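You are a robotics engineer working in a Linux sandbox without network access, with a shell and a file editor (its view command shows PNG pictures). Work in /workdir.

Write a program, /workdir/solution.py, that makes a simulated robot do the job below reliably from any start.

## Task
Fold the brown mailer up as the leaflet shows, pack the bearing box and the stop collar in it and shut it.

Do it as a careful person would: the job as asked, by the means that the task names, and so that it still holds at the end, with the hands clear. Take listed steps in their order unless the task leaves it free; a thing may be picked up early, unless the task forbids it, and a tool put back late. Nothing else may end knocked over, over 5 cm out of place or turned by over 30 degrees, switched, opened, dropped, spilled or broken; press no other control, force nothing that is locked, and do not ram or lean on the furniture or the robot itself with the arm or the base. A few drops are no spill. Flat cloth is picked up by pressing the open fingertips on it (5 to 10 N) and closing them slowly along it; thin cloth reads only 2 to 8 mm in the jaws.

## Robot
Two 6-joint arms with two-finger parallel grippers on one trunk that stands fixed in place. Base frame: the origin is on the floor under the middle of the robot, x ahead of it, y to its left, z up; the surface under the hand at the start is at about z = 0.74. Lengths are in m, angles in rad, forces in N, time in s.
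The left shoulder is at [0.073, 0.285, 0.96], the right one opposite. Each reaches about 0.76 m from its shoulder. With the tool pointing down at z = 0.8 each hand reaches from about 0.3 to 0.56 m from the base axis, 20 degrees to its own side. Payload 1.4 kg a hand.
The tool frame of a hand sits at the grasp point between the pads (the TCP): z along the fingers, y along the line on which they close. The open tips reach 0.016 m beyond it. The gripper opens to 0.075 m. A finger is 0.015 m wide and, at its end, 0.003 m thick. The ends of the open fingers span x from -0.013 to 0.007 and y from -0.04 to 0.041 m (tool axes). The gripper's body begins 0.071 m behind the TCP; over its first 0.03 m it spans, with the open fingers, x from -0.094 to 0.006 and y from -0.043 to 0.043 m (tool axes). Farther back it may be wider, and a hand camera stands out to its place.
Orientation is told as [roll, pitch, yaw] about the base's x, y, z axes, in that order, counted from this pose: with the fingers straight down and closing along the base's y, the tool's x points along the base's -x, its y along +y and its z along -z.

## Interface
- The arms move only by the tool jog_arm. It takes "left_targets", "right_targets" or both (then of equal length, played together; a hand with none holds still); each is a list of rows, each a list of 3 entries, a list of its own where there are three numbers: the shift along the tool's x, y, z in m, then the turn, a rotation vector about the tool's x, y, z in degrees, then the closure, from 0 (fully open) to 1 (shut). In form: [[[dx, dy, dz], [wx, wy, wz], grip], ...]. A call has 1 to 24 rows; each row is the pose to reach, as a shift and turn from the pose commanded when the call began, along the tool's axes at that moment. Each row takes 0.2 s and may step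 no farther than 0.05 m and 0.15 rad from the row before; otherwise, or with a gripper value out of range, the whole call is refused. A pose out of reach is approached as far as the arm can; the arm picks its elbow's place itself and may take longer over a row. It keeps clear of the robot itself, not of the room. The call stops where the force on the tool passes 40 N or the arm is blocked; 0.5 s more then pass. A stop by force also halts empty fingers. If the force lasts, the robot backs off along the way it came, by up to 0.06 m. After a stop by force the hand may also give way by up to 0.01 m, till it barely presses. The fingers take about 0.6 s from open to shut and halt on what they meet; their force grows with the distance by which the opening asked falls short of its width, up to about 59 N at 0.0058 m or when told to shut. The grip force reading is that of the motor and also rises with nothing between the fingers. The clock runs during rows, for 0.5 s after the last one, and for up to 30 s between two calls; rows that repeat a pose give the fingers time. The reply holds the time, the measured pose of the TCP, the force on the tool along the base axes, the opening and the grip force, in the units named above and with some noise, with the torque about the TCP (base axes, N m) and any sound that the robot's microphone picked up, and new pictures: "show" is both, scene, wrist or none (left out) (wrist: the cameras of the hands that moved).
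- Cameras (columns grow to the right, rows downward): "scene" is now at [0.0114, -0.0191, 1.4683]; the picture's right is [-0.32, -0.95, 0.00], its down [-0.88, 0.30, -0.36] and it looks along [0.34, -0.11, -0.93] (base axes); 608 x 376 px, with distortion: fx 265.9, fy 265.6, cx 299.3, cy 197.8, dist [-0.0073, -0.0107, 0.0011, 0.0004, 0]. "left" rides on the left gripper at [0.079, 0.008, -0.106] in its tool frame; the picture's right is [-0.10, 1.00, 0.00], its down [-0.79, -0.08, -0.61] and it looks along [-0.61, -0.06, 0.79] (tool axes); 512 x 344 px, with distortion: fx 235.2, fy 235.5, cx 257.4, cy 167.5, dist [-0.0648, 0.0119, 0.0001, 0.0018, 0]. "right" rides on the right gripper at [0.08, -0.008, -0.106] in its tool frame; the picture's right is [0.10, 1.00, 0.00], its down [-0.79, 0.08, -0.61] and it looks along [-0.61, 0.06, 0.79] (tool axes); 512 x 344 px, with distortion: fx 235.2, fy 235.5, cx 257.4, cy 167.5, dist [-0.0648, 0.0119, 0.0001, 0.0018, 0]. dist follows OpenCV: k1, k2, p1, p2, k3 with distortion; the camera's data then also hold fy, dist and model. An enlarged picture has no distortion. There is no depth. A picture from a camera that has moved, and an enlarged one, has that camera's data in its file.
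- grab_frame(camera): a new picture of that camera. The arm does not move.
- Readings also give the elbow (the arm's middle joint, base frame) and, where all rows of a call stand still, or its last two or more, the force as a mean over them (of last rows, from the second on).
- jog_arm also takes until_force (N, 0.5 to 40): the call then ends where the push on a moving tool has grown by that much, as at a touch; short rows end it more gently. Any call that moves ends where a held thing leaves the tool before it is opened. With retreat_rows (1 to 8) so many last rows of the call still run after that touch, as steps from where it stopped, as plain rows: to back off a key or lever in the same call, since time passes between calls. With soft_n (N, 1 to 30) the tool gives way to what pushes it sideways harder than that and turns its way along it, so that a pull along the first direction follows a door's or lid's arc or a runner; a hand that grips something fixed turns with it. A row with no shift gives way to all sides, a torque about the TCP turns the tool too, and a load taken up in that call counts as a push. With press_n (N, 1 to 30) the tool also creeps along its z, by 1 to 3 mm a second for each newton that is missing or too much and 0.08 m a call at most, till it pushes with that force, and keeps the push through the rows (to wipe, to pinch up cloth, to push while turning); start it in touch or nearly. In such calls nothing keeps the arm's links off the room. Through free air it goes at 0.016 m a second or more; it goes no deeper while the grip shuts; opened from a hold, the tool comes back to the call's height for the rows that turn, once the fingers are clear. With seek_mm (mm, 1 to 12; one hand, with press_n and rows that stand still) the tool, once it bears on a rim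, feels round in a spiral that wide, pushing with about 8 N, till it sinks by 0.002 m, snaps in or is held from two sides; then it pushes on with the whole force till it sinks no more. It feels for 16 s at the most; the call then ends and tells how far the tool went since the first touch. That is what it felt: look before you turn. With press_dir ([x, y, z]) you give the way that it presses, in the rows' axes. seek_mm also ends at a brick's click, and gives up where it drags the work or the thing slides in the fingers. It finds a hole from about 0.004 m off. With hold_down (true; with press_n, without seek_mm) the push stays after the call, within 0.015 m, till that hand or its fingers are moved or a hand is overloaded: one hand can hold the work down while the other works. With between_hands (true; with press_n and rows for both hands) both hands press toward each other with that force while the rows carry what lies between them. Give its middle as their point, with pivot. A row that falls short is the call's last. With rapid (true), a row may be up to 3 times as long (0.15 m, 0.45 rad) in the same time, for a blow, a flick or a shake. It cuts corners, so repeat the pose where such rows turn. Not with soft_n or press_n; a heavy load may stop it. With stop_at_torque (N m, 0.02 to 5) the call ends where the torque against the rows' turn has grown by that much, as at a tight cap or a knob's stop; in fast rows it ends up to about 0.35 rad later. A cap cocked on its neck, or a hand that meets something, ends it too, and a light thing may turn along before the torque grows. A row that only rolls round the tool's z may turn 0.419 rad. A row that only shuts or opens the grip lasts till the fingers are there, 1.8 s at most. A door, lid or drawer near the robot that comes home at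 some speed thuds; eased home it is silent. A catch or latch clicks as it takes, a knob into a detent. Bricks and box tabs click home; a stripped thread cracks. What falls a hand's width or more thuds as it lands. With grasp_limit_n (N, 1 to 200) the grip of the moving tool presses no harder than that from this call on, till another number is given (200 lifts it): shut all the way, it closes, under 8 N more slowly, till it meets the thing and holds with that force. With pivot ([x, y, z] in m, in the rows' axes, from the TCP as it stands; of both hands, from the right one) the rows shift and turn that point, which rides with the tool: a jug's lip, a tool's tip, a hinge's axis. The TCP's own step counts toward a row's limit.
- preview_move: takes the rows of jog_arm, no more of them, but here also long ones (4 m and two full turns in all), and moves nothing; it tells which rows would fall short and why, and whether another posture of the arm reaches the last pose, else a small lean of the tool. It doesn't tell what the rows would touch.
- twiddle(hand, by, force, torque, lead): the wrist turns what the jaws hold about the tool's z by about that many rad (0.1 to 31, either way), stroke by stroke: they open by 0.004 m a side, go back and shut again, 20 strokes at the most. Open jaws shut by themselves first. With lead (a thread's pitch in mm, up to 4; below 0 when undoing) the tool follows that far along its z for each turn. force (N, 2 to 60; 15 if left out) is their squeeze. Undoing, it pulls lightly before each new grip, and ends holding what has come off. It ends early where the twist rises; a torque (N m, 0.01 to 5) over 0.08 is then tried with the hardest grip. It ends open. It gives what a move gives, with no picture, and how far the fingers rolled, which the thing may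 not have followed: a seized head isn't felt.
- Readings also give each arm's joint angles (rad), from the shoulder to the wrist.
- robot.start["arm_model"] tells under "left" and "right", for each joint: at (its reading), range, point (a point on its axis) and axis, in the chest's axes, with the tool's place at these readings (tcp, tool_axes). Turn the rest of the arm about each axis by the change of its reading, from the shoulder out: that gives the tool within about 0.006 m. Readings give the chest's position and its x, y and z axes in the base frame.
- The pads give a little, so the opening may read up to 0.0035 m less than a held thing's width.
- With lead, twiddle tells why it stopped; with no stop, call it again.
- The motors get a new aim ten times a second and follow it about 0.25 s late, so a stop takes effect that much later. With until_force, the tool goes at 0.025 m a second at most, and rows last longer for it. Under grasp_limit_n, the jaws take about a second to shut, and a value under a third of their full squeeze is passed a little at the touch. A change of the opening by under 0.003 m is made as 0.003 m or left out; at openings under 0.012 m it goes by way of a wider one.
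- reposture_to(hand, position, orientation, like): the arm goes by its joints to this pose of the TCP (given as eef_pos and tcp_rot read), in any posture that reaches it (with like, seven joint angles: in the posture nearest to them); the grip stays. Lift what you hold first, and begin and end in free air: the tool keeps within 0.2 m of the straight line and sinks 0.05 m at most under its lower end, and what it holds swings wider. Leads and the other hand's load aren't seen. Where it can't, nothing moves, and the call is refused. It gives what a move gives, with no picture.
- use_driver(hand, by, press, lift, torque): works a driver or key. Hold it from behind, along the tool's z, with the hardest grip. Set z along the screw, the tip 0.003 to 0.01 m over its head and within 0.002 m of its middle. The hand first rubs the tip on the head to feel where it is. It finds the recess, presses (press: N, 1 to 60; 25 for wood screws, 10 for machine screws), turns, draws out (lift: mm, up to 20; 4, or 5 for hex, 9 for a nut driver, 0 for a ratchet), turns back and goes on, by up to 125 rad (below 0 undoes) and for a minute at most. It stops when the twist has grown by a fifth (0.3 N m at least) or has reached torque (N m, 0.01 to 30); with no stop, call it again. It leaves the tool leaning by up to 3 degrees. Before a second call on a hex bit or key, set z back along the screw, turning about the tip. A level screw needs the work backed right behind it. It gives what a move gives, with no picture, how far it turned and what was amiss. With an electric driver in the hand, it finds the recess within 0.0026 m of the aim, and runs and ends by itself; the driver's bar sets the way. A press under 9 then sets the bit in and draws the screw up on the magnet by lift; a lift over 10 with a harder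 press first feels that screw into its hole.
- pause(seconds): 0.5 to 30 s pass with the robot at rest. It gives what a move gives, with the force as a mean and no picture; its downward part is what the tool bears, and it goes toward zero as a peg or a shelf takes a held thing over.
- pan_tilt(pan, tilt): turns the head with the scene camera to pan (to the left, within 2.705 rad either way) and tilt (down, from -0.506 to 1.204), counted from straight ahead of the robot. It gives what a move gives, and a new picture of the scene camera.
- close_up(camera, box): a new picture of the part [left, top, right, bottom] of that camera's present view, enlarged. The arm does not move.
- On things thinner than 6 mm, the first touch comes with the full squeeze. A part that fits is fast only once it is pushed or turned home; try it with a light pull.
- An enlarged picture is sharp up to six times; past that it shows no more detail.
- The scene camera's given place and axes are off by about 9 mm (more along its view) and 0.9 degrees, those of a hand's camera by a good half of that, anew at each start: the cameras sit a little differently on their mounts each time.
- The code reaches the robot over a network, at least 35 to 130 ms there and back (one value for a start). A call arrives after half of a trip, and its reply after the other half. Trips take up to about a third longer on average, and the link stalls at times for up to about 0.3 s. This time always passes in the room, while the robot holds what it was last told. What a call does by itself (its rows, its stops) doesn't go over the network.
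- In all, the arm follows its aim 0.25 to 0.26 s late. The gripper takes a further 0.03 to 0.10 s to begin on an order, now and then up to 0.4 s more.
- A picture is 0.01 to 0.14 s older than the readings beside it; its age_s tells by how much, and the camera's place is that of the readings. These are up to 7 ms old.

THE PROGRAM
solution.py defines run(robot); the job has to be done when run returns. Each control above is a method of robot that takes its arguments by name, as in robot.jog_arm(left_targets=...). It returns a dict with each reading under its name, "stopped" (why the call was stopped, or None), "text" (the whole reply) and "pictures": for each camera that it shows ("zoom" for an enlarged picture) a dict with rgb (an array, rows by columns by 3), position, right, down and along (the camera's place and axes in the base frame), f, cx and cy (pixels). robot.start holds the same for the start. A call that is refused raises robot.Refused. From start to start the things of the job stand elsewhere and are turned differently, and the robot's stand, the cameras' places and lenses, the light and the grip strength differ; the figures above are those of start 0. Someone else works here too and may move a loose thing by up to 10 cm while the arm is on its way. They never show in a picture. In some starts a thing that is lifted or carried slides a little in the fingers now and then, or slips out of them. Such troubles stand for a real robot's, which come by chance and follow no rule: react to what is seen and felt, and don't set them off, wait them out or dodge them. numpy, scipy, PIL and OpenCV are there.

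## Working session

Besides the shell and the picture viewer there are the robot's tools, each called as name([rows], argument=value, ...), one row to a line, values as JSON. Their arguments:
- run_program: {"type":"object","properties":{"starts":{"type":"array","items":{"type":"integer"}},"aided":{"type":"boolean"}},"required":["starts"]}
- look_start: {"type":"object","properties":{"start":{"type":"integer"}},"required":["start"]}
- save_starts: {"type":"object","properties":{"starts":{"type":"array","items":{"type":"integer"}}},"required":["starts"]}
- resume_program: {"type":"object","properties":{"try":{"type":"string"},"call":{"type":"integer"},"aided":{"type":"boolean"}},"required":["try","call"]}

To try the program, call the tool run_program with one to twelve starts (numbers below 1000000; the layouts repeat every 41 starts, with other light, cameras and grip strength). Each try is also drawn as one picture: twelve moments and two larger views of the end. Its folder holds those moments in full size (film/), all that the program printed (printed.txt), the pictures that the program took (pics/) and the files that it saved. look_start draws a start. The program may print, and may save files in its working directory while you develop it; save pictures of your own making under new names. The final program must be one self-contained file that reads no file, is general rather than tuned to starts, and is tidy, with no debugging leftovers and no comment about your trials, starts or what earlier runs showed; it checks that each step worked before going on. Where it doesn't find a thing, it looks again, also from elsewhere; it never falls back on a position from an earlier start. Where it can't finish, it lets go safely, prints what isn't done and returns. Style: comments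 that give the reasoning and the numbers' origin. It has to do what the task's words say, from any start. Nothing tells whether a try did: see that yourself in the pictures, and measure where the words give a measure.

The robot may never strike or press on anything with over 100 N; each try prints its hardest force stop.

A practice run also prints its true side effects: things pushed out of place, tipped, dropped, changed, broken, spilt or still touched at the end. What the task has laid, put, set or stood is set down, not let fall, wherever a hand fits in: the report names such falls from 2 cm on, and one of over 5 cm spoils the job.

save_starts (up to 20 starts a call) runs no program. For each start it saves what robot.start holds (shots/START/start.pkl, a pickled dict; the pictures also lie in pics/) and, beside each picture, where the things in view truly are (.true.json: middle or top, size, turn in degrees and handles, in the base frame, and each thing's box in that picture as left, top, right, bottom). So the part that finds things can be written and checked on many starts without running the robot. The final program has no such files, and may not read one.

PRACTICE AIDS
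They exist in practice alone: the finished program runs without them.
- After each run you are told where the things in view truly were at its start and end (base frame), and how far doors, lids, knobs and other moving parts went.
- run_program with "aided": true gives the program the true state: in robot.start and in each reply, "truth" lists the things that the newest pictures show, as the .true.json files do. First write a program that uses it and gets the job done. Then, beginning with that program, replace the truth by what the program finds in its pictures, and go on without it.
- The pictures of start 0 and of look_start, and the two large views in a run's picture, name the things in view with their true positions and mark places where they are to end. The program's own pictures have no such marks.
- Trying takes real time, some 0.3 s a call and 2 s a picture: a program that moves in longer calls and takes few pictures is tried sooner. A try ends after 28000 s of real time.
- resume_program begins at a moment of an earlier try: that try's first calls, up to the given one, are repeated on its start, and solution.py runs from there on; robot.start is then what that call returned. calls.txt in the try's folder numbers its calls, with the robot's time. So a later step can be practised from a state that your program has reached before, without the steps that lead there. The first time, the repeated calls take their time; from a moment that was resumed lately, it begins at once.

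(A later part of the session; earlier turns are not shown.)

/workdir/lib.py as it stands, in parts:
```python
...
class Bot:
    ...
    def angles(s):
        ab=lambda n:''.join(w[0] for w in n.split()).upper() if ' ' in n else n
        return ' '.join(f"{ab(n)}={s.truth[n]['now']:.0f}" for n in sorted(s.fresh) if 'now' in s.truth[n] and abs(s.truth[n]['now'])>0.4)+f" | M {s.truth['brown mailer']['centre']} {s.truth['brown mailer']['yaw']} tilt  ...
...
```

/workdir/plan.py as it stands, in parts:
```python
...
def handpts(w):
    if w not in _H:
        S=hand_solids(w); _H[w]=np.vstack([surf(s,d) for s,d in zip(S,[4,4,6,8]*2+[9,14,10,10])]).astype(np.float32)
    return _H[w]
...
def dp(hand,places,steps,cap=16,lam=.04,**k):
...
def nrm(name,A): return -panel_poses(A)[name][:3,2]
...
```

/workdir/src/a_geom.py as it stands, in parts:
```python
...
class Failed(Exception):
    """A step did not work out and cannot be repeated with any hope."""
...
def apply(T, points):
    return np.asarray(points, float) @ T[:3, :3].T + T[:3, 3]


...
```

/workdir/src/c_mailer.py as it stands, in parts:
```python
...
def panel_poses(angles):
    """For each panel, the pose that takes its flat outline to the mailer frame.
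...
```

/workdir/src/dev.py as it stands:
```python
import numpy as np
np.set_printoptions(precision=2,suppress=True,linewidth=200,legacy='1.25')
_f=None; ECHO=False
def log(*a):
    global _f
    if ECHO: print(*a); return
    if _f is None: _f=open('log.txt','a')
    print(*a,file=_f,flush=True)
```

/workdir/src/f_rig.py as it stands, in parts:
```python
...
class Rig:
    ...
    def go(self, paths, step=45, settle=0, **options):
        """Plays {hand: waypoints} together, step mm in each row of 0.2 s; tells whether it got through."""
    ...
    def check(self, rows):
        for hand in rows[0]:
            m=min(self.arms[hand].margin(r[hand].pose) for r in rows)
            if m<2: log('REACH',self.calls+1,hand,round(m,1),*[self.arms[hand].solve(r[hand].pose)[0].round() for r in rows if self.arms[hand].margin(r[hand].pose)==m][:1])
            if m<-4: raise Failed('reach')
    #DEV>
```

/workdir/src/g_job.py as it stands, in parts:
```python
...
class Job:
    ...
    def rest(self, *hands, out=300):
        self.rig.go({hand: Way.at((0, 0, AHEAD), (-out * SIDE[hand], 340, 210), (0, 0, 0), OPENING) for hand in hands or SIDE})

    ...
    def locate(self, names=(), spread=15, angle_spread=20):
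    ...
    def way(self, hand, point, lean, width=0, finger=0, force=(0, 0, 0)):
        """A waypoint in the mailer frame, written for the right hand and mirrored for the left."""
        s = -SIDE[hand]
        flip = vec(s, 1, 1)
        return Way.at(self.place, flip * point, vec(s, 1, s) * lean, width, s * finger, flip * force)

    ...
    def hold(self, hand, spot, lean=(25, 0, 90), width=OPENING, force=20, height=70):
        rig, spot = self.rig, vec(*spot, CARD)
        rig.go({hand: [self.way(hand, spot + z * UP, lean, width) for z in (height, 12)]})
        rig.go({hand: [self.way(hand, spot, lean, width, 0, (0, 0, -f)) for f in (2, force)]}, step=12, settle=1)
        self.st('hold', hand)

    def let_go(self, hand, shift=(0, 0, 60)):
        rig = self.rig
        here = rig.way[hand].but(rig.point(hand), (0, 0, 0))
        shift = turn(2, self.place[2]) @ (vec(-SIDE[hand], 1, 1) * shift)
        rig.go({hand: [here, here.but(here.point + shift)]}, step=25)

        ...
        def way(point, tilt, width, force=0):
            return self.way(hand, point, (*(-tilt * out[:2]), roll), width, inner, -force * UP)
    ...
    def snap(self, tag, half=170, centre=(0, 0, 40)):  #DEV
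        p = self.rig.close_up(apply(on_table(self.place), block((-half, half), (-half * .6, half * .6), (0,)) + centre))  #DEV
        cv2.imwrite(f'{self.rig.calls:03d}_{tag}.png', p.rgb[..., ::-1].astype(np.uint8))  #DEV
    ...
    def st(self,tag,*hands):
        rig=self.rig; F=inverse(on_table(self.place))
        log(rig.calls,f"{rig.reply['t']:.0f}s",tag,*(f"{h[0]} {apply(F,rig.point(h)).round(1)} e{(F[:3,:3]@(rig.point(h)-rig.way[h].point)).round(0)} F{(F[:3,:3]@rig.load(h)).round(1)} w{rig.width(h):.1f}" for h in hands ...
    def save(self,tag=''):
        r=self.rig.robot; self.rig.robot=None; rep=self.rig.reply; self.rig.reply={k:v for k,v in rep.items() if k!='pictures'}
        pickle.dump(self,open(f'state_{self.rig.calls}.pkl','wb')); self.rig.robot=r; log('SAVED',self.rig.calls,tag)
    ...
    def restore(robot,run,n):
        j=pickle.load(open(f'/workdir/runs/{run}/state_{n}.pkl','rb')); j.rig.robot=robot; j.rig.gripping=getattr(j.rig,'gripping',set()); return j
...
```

View /workdir/v/m.png

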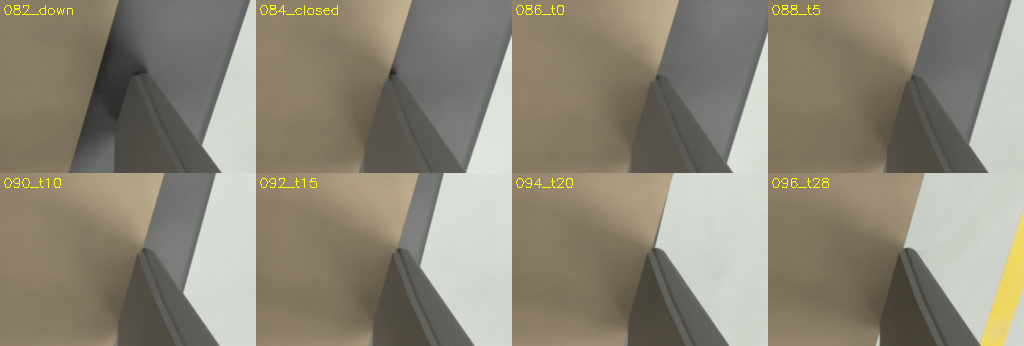

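```bash
cd /workdir
python3 - <<'E'
s=open('src/f_rig.py').read()
s=s.replace("""            if m<-4: raise Failed('reach')""","""            if m<-4: raise Failed('reach')
        import sys; sys.path.insert(0,'/workdir'); from plan import handpts,cKDTree
        worst={}
        for r in rows:
            W={**self.way,**r}; P={h:apply(W[h].pose,handpts(int(round(W[h].width/5)*5))) for h in SIDE}
            d={'hands':cKDTree(P['left'][::2]).query(P['right'][::2],distance_upper_bound=40)[0].min()-8}
            for h in r:
                far=np.linalg.norm(P[h]-apply(W[h].pose,TIP*UP),axis=1)>55
                d['table '+h]=P[h][far,2].min()-TABLE+5; d['shelf '+h]=np.linalg.norm(np.maximum(np.maximum(SHELF.min(0)-P[h],P[h]-SHELF.max(0)),0),axis=1).min()
            for k,v in d.items(): worst[k]=min(worst.get(k,99),v)
        bad={k:round(v) for k,v in worst.items() if v<14}
        if bad: log('NEAR',self.calls+1,bad)""")
open('src/f_rig.py','w').write(s)
E
cat > solution.py <<'E'
import sys; sys.path.insert(0,'/workdir/src')
from g_job import *
def run(robot):
    j=Job.restore(robot,'024_start17',98); rig=j.rig; R,Lh='right','left'
    j.rest(); j.angles={'front':11}; j.locate(['front'])
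    j.hold(Lh,(40,68),(25,0,90),75,24)
    on=lambda th,x,y,z=-CARD/2: apply(panel_poses({'front':th})['front'],(x,y,z))
    W=lambda p,lean,w=50,F=(0,0,0): j.way(R,p,lean,w,1,F)
    rig.go({R:[W((55,-135,70),(0,-25,90)),W((55,-130,3),(0,-28,90)),W((55,-116,3),(0,-28,90))]},step=25); j.st('under',R)
    for th in (20,35,50,70,90,110,130,145,160,170):
        # pad on the top edge until the wall is as steep as the pad, then the tip on its face
        lean=np.interp(th,[20,60,110,160],[28,32,25,15]); n=-panel_poses({'front':th})['front'][:3,2]
        d=vec(0,sin(lean),-cos(lean))
        p=on(th,55,-119)+12*d if th<90-lean else on(th,55,-107)
        rig.go({R:W(p,(np.interp(th,[20,90],[0,15]),-lean,90),50,-2.5*n)},step=10,settle=1); j.st(f'th {th}',R)
        if th in (90,160): j.snap(str(th))
    rig.go({R:[W(on(th,55,-107,-6),(15,-25,90)) for th in (140,110,85)]+[W((55,-85,90),(15,-25,90))]},step=20); j.st('free',R); j.let_go(Lh); j.rest(); j.angles['front']=80; j.locate(['front']); j.snap('end'); j.save()
E
```

```text
(no output)
```

resume_program(try="024_start17", call=98, aided=true)

```text
start 17: the program ran to its end; ended at 183 s after 22 calls; force stops 0; side effects: none; picture: runs/025_start17/film.png
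truly, at the start (base frame, m): brown mailer middle [0.416, -0.052, 0.741], turned -105.0 degrees; bearing box middle [0.534, 0.222, 0.749], turned 45.0 degrees; brown mailer inside top [0.42, -0.053, 0.743], turned -105.0 degrees; stop collar middle [0.528, -0.239, 0.748], turned 26.0 degrees; brown mailer right inner wall middle [0.367, -0.24, 0.742], turned to -0.0 degrees (shut 90.0, open 0.0); brown mailer right wall top middle [0.376, -0.207, 0.742], turned to -0.0 degrees (shut 90.0, open 0.0); brown mailer right outer wall middle [0.385, -0.173, 0.742], turned to 0.0 degrees (shut 90.0, open 0.0); brown mailer right front ear middle [0.303, -0.141, 0.742], turned to 0.0 degrees (shut 90.0, open 0.0); brown mailer left inner wall middle [0.465, 0.136, 0.742], turned to 0.0 degrees (shut 90.0, open 0.0)
truly, at the end (base frame, m): brown mailer middle [0.402, -0.003, 0.742], turned -93.0 degrees; bearing box middle [0.534, 0.222, 0.749], turned 45.0 degrees; brown mailer inside top [0.406, -0.003, 0.743], turned -93.0 degrees; stop collar middle [0.528, -0.239, 0.748], turned 26.0 degrees; brown mailer right inner wall middle [0.394, -0.197, 0.742], turned to 0.0 degrees (shut 90.0, open 0.0); brown mailer left inner wall middle [0.411, 0.191, 0.742], turned to 0.0 degrees (shut 90.0, open 0.0); brown mailer left front ear middle [0.343, 0.115, 0.771], turned to -1.0 degrees (shut 90.0, open 0.0); brown mailer right front ear middle [0.333, -0.115, 0.771], turned to -1.0 degrees (shut 90.0, open 0.0); brown mailer right wall top middle [0.395, -0.163, 0.742], turned to 0.0 degrees (shut 90.0, open 0.0); brown mailer left wall top middle [0.409, 0.157, 0.742], turned to 0.2 degrees (shut 90.0, open 0.0); brown mailer right outer wall middle [0.397, -0.128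, 0.742], turned to 0.0 degrees (shut 90.0, open 0.0); brown mailer left outer wall middle [0.408, 0.122, 0.742], turned to 0.0 degrees (shut 90.0, open 0.0); brown mailer right back ear middle [0.484, -0.122, 0.742], turned to 0.0 degrees (shut 90.0, open 0.0); brown mailer left back ear middle [0.494, 0.108, 0.742], turned to 0.0 degrees (shut 90.0, open 0.0); brown mailer front wall middle [0.338, 0.0, 0.772], turned to 75.3 degrees (shut 90.0, open 0.0); brown mailer right lid wing middle [0.572, -0.116, 0.742], turned to 0.1 degrees (shut 90.0, open 0.0)
truly, parts that move: brown mailer right inner wall turns from 90 (shut) to 0 (open) degrees: -0 at the start, -0 to -0 on the way, 0 at the end; brown mailer right wall top turns from 90 (shut) to 0 (open) degrees: -0 at the start, -0 to -0 on the way, 0 at the end; brown mailer right outer wall turns from 90 (shut) to 0 (open) degrees: 0 at the start, 0 to 0.1 on the way, 0 at the end; brown mailer right front ear turns from 90 (shut) to 0 (open) degrees: 0 at the start, -1.8 to 0 on the way, -1 at the end; brown mailer left inner wall turns from 90 (shut) to 0 (open) degrees: 0 at the start, 0 to 0 on the way, 0 at the end; brown mailer left wall top turns from 90 (shut) to 0 (open) degrees: 0.2 at the start, 0.2 to 0.2 on the way, 0.2 at the end; brown mailer left front ear turns from 90 (shut) to 0 (open) degrees: 0 at the start, -1.8 to 0 on the way, -1 at the end; brown mailer left outer wall turns from 90 (shut) to 0 (open) degrees: 0 at the start, 0 to 0 on the way, 0 at the end
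```

```bash
cd /workdir && ./rr; ./vv 3 0.6
```

```text
/workdir/runs/025_start17/
locate [405.6 -1.1 -92.7 10.7] moved [-2.7 0 -0.2] 231 0.92 | FW=11 M[401, -2, 742] -93.0
102 159s hold l [-44.2 63.5 2.8] e[-4 -4 -0] F[-1.3 -2.5 24] w74.5 | FW=11 M[401, -2, 742] -93.0
NEAR 103 {'shelf right': 5}
103 163s under r [55.5 -117.6 4.6] e[0 -2 2] F[0.6 -1.7 0.4] w49.1 | FW=11 M[401, -2, 742] -93.0
104 164s th 20 r [55.2 -115.1 10.1] e[0 -5 -1] F[0.3 -3.3 -0.5] w49.3 | FW=16 M[401, -2, 742] -93.0
105 166s th 35 r [52.6 -109.4 22.6] e[-2 -7 -3] F[-1.6 -3 -1.6] w49.3 | FW=27 M[401, -2, 742] -93.0
106 167s th 50 r [55.7 -104.9 30.7] e[1 -13 -7] F[0.2 -5.1 -2.3] w49.4 | FW=36 M[402, -3, 742] -93.0 tilt 1
107 168s th 70 r [54.5 -88.3 42.8] e[-1 -13 -6] F[-0.6 -4.3 0.7] w49.4 | FW=54 M[402, -3, 742] -93.0
108 169s th 90 r [55.2 -72.1 44.3] e[0 -14 -8] F[-1.1 -3.7 -0.3] w49.3 | FW=70 M[402, -3, 742] -93.0
NEAR 110 {'hands': 13}
110 170s th 110 r [57.4 -51 46.7] e[2 -10 -3] F[0.7 -4.4 0.4] w49.3 | FW=98 M[402, -3, 742] -93.0
NEAR 111 {'hands': 4}
111 172s th 130 r [56.8 -31.9 41] e[2 -7 -0] F[0.7 -3.3 2.2] w49.1 | FW=122 M[402, -3, 742] -93.0
NEAR 112 {'hands': -1}
112 173s th 145 r [55.8 -22 35.2] e[1 -6 3] F[0.5 -3.6 4.7] w49.1 | FW=136 LFE=-2 RFE=-2 M[402, -3, 741] -93.0
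NEAR 113 {'hands': -7}
113 174s th 160 r [60.4 -27.4 34.2] e[5 -18 14] F[6.8 -9.4 13.1] w48.8 | FW=135 LFE=-2 RFE=-2 M[402, -3, 741] -93.0
NEAR 115 {'hands': -7}
115 175s th 170 r [61.6 -28.3 33.8] e[7 -21 22] F[8.4 -12.3 19.1] w48.8 | FW=135 LFE=-2 RFE=-2 M[402, -3, 741] -93.0
NEAR 116 {'hands': -1}
116 178s free r [57.8 -85.2 86.6] e[3 -0 -3] F[0.6 0 -0.7] w49.1 | FW=75 LFE=-1 RFE=-1 M[402, -3, 742] -93.0
locate [406.7 -2.3 -92 65.3] moved [1.1 -1.2 0.7] 292 0.94 | FW=75 LFE=-1 RFE=-1 M[402, -3, 742] -93.0
SAVED 120 
28.03:19
```

View /workdir/v/m.png

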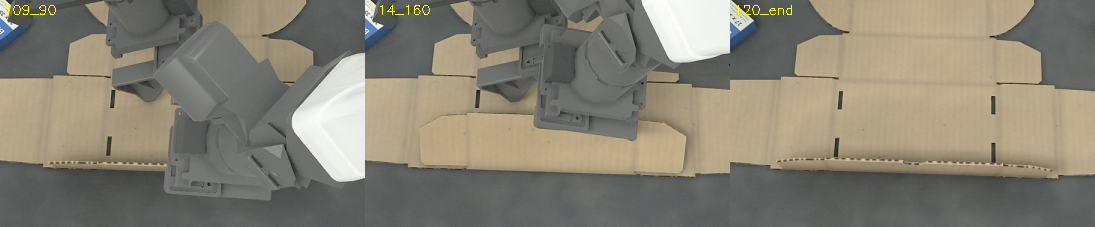

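```bash
cd /workdir
cat > p1.py <<'E'
from plan import *
import plan
pl=[(400,0,-90)]
print('wing'); st=[]
for th in (3,15,35,60,90,115,136):
    A={'back':th}; n=nrm('back',A); lim=np.interp(th,[0,35,60,90],[-.6,-.35,-.2,0.0])
    st.append(dict(pt=on('lid',A,105,178,-3),A=A,skip=('right wing',) if th<80 else (),t0=15,ok=lambda R,n=n,lim=lim:-R[:,:,2]@n>lim))
dp('right',[(370,0,-90)],st)
for ear,y in (('right front ear',-78),('right back ear',78)):
    print(ear); st=[]
    for ph in (0,45,90,120,145,165):
        A={'back':73,'front':75,ear:ph}
        if 'back' in ear: A['right front ear']=85
        st.append(dict(pt=on(ear,A,130,y,-5),A=A,t0=14))
    dp('right',pl,st)
E
time python3 p1.py | sed 's/, /,/g'
```

```text
wing
[105 178   5] [ 50 -30 120] score 9 best 9 card=22 table=9 ik=58 shelf=99 q=[13,49,117,-35,-37,-89]
[105 175  30] [ 60 -30 135] score 18 best 29 card=24 table=18 ik=38 shelf=99 q=[10,50,121,-46,-47,-99]
[105 158  69] [ 70 -10 120] score 22 best 40 card=55 table=22 ik=43 shelf=99 q=[5,45,106,-4,-67,-92]
[105 120 105] [ 70   0 120] score 26 best 56 card=50 table=55 ik=26 shelf=99 q=[5,39,100,26,-69,-105]
[105  60 123] [ 60  10 120] score -5 best -4 card=-5 table=91 ik=10 shelf=99 q=[8,33,100,50,-61,-113]
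[105   8 113] [ 40  20 105] score 13 best 19 card=13 table=119 ik=49 shelf=99 q=[17,33,93,64,-44,-92]
[105 -29  88] [ 40  20 105] score 19 best 34 card=19 table=94 ik=57 shelf=99 q=[19,28,107,53,-44,-90]
right front ear
[130 -67  21] [ 60 -20 -15] score 8 best 8 card=8 table=15 ik=58 shelf=57 q=[1,41,146,-40,-58,34]
[122 -38  29] [ 60 -20 -15] score 15 best 22 card=15 table=22 ik=63 shelf=68 q=[2,41,140,-36,-57,36]
[ 95 -23  33] [ 50 -10 -15] score 27 best 27 card=27 table=44 ik=83 shelf=82 q=[10,37,126,-7,-47,35]
[ 74 -26  32] [ 50 -10 -15] score 22 best 26 card=22 table=44 ik=86 shelf=79 q=[13,37,127,-11,-45,39]
[ 60 -36  29] [40  0  0] score 15 best 24 card=15 table=50 ik=101 shelf=84 q=[19,38,114,12,-37,25]
[ 53 -47  26] [30 10  0] score 14 best 23 card=14 table=45 ik=110 shelf=94 q=[23,44,100,33,-31,24]
right back ear
[130  68  21] [ 60 -10 -15] score 8 best 8 card=8 table=13 ik=57 shelf=99 q=[1,56,97,10,-59,25]
[122  39  29] [ 60 -10 -15] score 19 best 22 card=19 table=22 ik=58 shelf=99 q=[2,50,107,3,-59,28]
[95 25 34] [ 50 -10 -30] score 17 best 26 card=17 table=30 ik=81 shelf=99 q=[7,44,114,1,-47,47]
[74 27 33] [ 30 -20 -60] score 16 best 21 card=16 table=47 ik=70 shelf=99 q=[17,34,125,-8,-22,83]
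[60 37 30] [ 10 -20 -75] score 15 best 19 card=15 table=56 ik=32 shelf=99 q=[27,32,117,9,0,102]
[53 48 26] [  0 -30 -75] score 14 best 19 card=14 table=57 ik=26 shelf=99 q=[34,33,117,4,16,105]
real	0m15.664s
user	0m14.057s
sys	0m1.601s
```

```bash
cd /workdir; ls; wc -l src/*.py; cat solution.py
```

```text
__pycache__
ex.py
kin.py
lib.py
model.py
mont.py
p1.py
pics
plan.py
rr
runs
shots
solution.py
src
start0
states.py
t_cal.py
t_cal2.py
t_cal3.py
t_find.py
t_fing.py
v
vv
   85 src/a_geom.py
  113 src/b_arm.py
   89 src/c_mailer.py
  213 src/d_vision.py
    8 src/dev.py
   77 src/e_calib.py
  212 src/f_rig.py
  140 src/g_job.py
  937 total
import sys; sys.path.insert(0,'/workdir/src')
from g_job import *
def run(robot):
    j=Job.restore(robot,'024_start17',98); rig=j.rig; R,Lh='right','left'
    j.rest(); j.angles={'front':11}; j.locate(['front'])
    j.hold(Lh,(40,68),(25,0,90),75,24)
    on=lambda th,x,y,z=-CARD/2: apply(panel_poses({'front':th})['front'],(x,y,z))
    W=lambda p,lean,w=50,F=(0,0,0): j.way(R,p,lean,w,1,F)
    rig.go({R:[W((55,-135,70),(0,-25,90)),W((55,-130,3),(0,-28,90)),W((55,-116,3),(0,-28,90))]},step=25); j.st('under',R)
    for th in (20,35,50,70,90,110,130,145,160,170):
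        # pad on the top edge until the wall is as steep as the pad, then the tip on its face
        lean=np.interp(th,[20,60,110,160],[28,32,25,15]); n=-panel_poses({'front':th})['front'][:3,2]
        d=vec(0,sin(lean),-cos(lean))
        p=on(th,55,-119)+12*d if th<90-lean else on(th,55,-107)
        rig.go({R:W(p,(np.interp(th,[20,90],[0,15]),-lean,90),50,-2.5*n)},step=10,settle=1); j.st(f'th {th}',R)
        if th in (90,160): j.snap(str(th))
    rig.go({R:[W(on(th,55,-107,-6),(15,-25,90)) for th in (140,110,85)]+[W((55,-85,90),(15,-25,90))]},step=20); j.st('free',R); j.let_go(Lh); j.rest(); j.angles['front']=80; j.locate(['front']); j.snap('end'); j.save()
```

```bash
cd /workdir; cat src/a_geom.py src/b_arm.py src/c_mailer.py
```

```text
from dev import log  #DEV
import cv2
import numpy as np
from scipy.optimize import least_squares
from scipy.spatial.transform import Rotation

TABLE = 740.0                       # height of the bench top in the base frame
SIDE = {'left': 1, 'right': -1}     # sign of each shoulder's y in the base frame
UP = np.array([0.0, 0.0, 1.0])


class Failed(Exception):
    """A step did not work out and cannot be repeated with any hope."""


# ---------------------------------------------------------------- geometry

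def vec(*v):
    return np.array(v, float)


def unit(v):
    return np.asarray(v, float) / np.linalg.norm(v)


def sin(deg):
    return np.sin(np.radians(deg))


def cos(deg):
    return np.cos(np.radians(deg))


def wrap(deg):
    return (deg + 180) % 360 - 180


def turn(axis, deg):
    """Rotation about axis 0, 1 or 2."""
    i, j = (axis + 1) % 3, (axis + 2) % 3
    R = np.eye(3)
    R[i, i] = R[j, j] = cos(deg)
    R[j, i] = sin(deg)
    R[i, j] = -R[j, i]
    return R


def rot(v):
    return Rotation.from_rotvec(v, degrees=True).as_matrix()


def rotvec(R):
    return Rotation.from_matrix(R).as_rotvec(degrees=True)


def pose(R=np.eye(3), p=(0, 0, 0)):
    T = np.eye(4)
    T[:3, :3], T[:3, 3] = R, p
    return T


def inverse(T):
    return pose(T[:3, :3].T, -T[:3, :3].T @ T[:3, 3])


def apply(T, points):
    return np.asarray(points, float) @ T[:3, :3].T + T[:3, 3]


def nudge(v):
    """Pose of a small shift v[:3] and turn v[3:6]."""
    return pose(rot(v[3:6]), v[:3])


def as_nudge(T):
    return np.r_[T[:3, 3], rotvec(T[:3, :3])]


def on_table(place):
    """Pose of a thing that lies on the bench at place = (x, y, yaw)."""
    return pose(turn(2, place[2]), (place[0], place[1], TABLE))


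def block(xs, ys, zs):
    return np.array([(x, y, z) for x in xs for y in ys for z in zs], float)
from a_geom import *  #DEV


# ---------------------------------------------------------------- the arms

# Link lengths and joint ranges are those of robot.start["arm_model"].
JOINT_AXES = (2, 1, 1, 1, 0, 2)
LINKS = np.array([(20, 0, 0), (0, 0, 264), (-60, 0, 245), (0, 0, 74), (0, 0, 0), (44, 0, 166.3)])
JOINT_LOW = vec(-148, -88, 2, -88, -88, -118)
JOINT_HIGH = vec(148, 118, 175, 88, 88, 118)
TOOL_DOWN = np.diag([-1.0, 1.0, -1.0])     # roll, pitch and yaw count from here
OPENING = 75.0
TIP = 16.0                                 # the fingertips lie this far beyond the TCP

# Give of the joints in rad per N m, measured by pressing on the bench: the motors'
# springs, which the readings show, and the gears behind them, which they do not.
MOTOR_GIVE = 1 / vec(80, 80, 80, 10, 10, 10)
GEAR_GIVE = vec(0.0005, 0.0005, 0.002, 0.01, 0.015, 0.02)

# What is calibrated for an arm, with its usual value and spread: six joint zeros,
# shift and tilt of the shoulder, shift and tilt of the hand camera on its mount.
ARM_USUAL = np.r_[np.zeros(6), 0, 0, -4, 0, -1.1, 0, np.zeros(6)]
ARM_SPREAD = vec(1.2, 1.2, 1.7, 2.3, 1.7, 1.5, 9, 4, 5, 0.3, 0.6, 0.3, 4, 4, 4, 0.4, 0.4, 0.4)


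class Arm:
    """Kinematics of one arm, and the link between its readings and its true pose."""

    def __init__(self, name):
        self.name = name
        self.shoulder = vec(60, 300 * SIDE[name], 960)
        self.errors = ARM_USUAL.copy()

    def joints(self, reply):
        """The six real joints out of the seven that are read, the same way round on both arms."""
        j, s = np.degrees(reply[self.name + '_joint angles']), -SIDE[self.name]
        return vec(s * j[0], j[1], j[3], j[4], s * (j[5] - 90), s * j[6])

    def chain(self, q):
        """Tool pose, and a point on each joint's axis with that axis."""
        p, R, points, axes = self.shoulder, np.eye(3), [], []
        for axis, angle, link in zip(JOINT_AXES, q, LINKS):
            points.append(p)
            axes.append(R[:, axis])
            R = R @ turn(axis, angle)
            p = p + R @ link
        return pose(R, p), np.array(points), np.array(axes)

    def solve(self, T):
        """Joint angles for a tool pose, and how many degrees are left to the nearest limit."""
        wrist = apply(T, -LINKS[5]) - self.shoulder
        swing = np.degrees(np.arctan2(wrist[1], wrist[0]))
        M = turn(2, -swing) @ T[:3, :3]
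        pitch = np.degrees(np.arctan2(M[0, 2], M[2, 2])) % 360
        out = np.hypot(*wrist[:2]) - LINKS[0, 0] - LINKS[3, 2] * sin(pitch)
        up = wrist[2] - LINKS[3, 2] * cos(pitch)
        a, b = LINKS[1, 2], np.linalg.norm(LINKS[2])
        stretch = (out ** 2 + up ** 2 - a ** 2 - b ** 2) / (2 * a * b)
        bend = np.degrees(np.arccos(np.clip(stretch, -1, 1)))
        lean = np.degrees(np.arctan2(out, up) - np.arctan2(b * sin(bend), a + b * cos(bend)))
        elbow = bend + np.degrees(np.arctan2(-LINKS[2, 0], LINKS[2, 2]))
        q = vec(swing, lean, elbow, wrap(pitch - lean - elbow),
                np.degrees(np.arcsin(np.clip(-M[1, 2], -1, 1))), np.degrees(np.arctan2(M[1, 0], M[1, 1])))
        straight = bend - 15 - 100 * max(abs(stretch) - 1, 0)    # a straight elbow is a limit too
        return q, min((q - JOINT_LOW).min(), (JOINT_HIGH - q).min(), straight)

    def mounting(self, errors):
        return pose(p=self.shoulder) @ nudge(errors[6:12]) @ pose(p=-self.shoulder)

    def torques(self, q, point, force):
        _, points, axes = self.chain(q)
        return np.cross(axes, point - points) @ force / 1000

    def true_pose(self, q, errors=None, load=None):
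        """Where the tool truly is at the readings q, with the force load on its tip."""
        errors = self.errors if errors is None else errors
        if load is not None:
            q = q + np.degrees(GEAR_GIVE * self.torques(q, apply(self.chain(q)[0], TIP * UP), load))
        return self.mounting(errors) @ self.chain(q + errors[:6])[0]

    def margin(self, T):
        return self.solve(self.aim(T))[1] if self.solve(T)[1] > -5 else self.solve(T)[1]

    def aim(self, T, point=None, force=None):
        """The pose to command so that the tool truly stands at T and pushes with force at point."""
        q = self.solve(inverse(self.mounting(self.errors)) @ T)[0]
        if force is not None:
            q = q + np.degrees((MOTOR_GIVE + GEAR_GIVE) * self.torques(q, point, force))
        return self.chain(q - self.errors[:6])[0]

    def solids(self, q, width):
        """Hand and links as convex point sets in the base frame, a little oversize."""
        T, points, _ = self.chain(q + self.errors[:6])
        parts = [apply(T, part) for part in hand_solids(width)]
        for a, b, r in ((1, 2, 55), (2, 3, 50), (3, 4, 42)):
            cube = block((-r, r), (-r, r), (-r, r))
            parts.append(np.vstack([points[a] + cube, points[b] + cube]))
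        return [apply(self.mounting(self.errors), part) for part in parts]


def hand_solids(width):
    """Fingers, rail, body and camera in tool axes, measured in pictures of the hand."""
    parts = []
    for s in (1, -1):
        # sections of a finger: height, its back edge and its thickness; the front edge is straight
        cuts = [block((back, 6), (s * width / 2, s * (width / 2 + thick)), (z,))
                for z, back, thick in ((16, -6, 2.5), (0, -21, 5.5), (-14, -32, 7.5), (-50, -62, 26), (-64, -94, 26))]
        parts += [np.vstack(pair) for pair in zip(cuts, cuts[1:])]
    return parts + [block((-94, 6), (-46, 46), (-87, -62)), block((-74, -14), (-30, 30), (-190, -87)),
                    block((-14, 70), (-12, 12), (-133, -113)), block((62, 100), (-25, 25), (-135, -95))]


SHELF = block((-200, 168), (-450, 450), (895, 922))     # the plate that carries the arms
from b_arm import *  #DEV


# ---------------------------------------------------------------- the mailer

def arc(x, y, radius, start, end, count):
    return [(x + radius * cos(a), y + radius * sin(a)) for a in np.linspace(start, end, count)]


def mirrored(half):
    return half + [(-x, y) for x, y in half[::-1]]


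# The die cut, measured in enlarged pictures of the flat blank. The mailer frame has its
# origin under the middle of the base, x to the right, y toward the lid and z up.
CARD = 3.0
WALL_Y = 56.5       # creases of the front and back wall
WALL = 63.0         # height of all walls
EAR_X, EAR = 90.0, 51.0
SIDE_X = 93.3       # crease of an outer side wall
INNER_X, INNER = 163.0, 60.0
LID_Y, WING_X, TUCK_Y = 119.5, 82.0, 229.2


def cut_panels():
    """name: (parent, point on its crease, direction in which it lies from there, outline)"""
    panels = {
        'base': (None, (0, 0), (0, 0), mirrored([(SIDE_X, -WALL_Y), (SIDE_X, WALL_Y)])),
        'front': ('base', (0, -WALL_Y), (0, -1),
                  mirrored([(EAR_X, -WALL_Y), (EAR_X, -119)] + arc(0, -119, 11, 0, 75, 4))),
        'back': ('base', (0, WALL_Y), (0, 1), mirrored([(EAR_X, WALL_Y), (EAR_X, LID_Y)])),
        'lid': ('back', (0, LID_Y), (0, 1), mirrored([(WING_X, LID_Y), (WING_X, TUCK_Y)])),
        'tuck': ('lid', (0, TUCK_Y), (0, 1), mirrored([(76.5, TUCK_Y)] + arc(56.5, 266, 20, 0, 90, 5)))}
    ear = [(90, 59.5), (137, 59.5), (141, 63), (141, 103), (117, 116.5), (90, 117.5)]
    inner = [(163, 53.5), (223, 50.5), (223, 40), (226, 38), (226, 20), (223, 18)]
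    for s, side in ((1, 'right '), (-1, 'left ')):
        for name, parent, x, outline in (
                ('back ear', 'back', EAR_X, ear),
                ('front ear', 'front', EAR_X, [(x, -y) for x, y in ear]),
                ('outer', 'base', SIDE_X, [(93.3, -57.5), (156.3, -57.5), (156.3, 57.5), (93.3, 57.5)]),
                ('top', side + 'outer', SIDE_X + WALL, [(156.3, -57.5), (163, -57.5), (163, 57.5), (156.3, 57.5)]),
                ('inner', side + 'top', INNER_X, inner + [(x, -y) for x, y in inner[::-1]]),
                ('wing', 'lid', WING_X, [(82, 123), (90, 123), (106, 130), (122, 144), (131, 157), (134.5, 168),
                                         (134.5, 205), (82, 222.5)])):
            panels[side + name] = (parent, (s * x, 0), (s, 0), [(s * x, y) for x, y in outline])
    return panels


PANELS = cut_panels()


def panel_poses(angles):
    """For each panel, the pose that takes its flat outline to the mailer frame.

    The creases lie in the middle of the card, which is z = 0 of the flat outline."""
    poses = {}
    for name, (parent, crease, way, _) in PANELS.items():
        if parent is None:
            poses[name] = pose(p=CARD / 2 * UP)
            continue
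        angle, crease = angles.get(name, 0), vec(*crease, 0)
        R = turn(1, -angle * way[0]) if way[0] else turn(0, angle * way[1])
        poses[name] = poses[parent] @ pose(R, crease - R @ crease)
    return poses


def edge_samples(outline, step=7):
    """Points along an outline, with the outward normal at each."""
    corners = np.array(outline, float)
    following = np.roll(corners, -1, 0)
    hand = np.sign(np.sum(corners[:, 0] * following[:, 1] - corners[:, 1] * following[:, 0]))
    points, normals = [], []
    for a, b in zip(corners, following):
        count = int(round(np.linalg.norm(b - a) / step))
        along = unit(b - a)
        points += [(*(a + (b - a) * (i + 0.5) / count), 0) for i in range(count)]
        normals += [(hand * along[1], -hand * along[0], 0)] * count
    return np.array(points), np.array(normals)


def dense_outline(outline, step=25):
    """The outline in short pieces, which stay straight enough under a lens's distortion."""
    corners = [vec(x, y, 0) for x, y in outline]
    return np.vstack([np.linspace(a, b, int(np.linalg.norm(b - a) / step) + 1, endpoint=False)
                      for a, b in zip(corners, corners[1:] + corners[:1])])


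EDGES = {name: edge_samples(panel[3]) for name, panel in PANELS.items()}
RINGS = {name: dense_outline(panel[3]) for name, panel in PANELS.items()}
```

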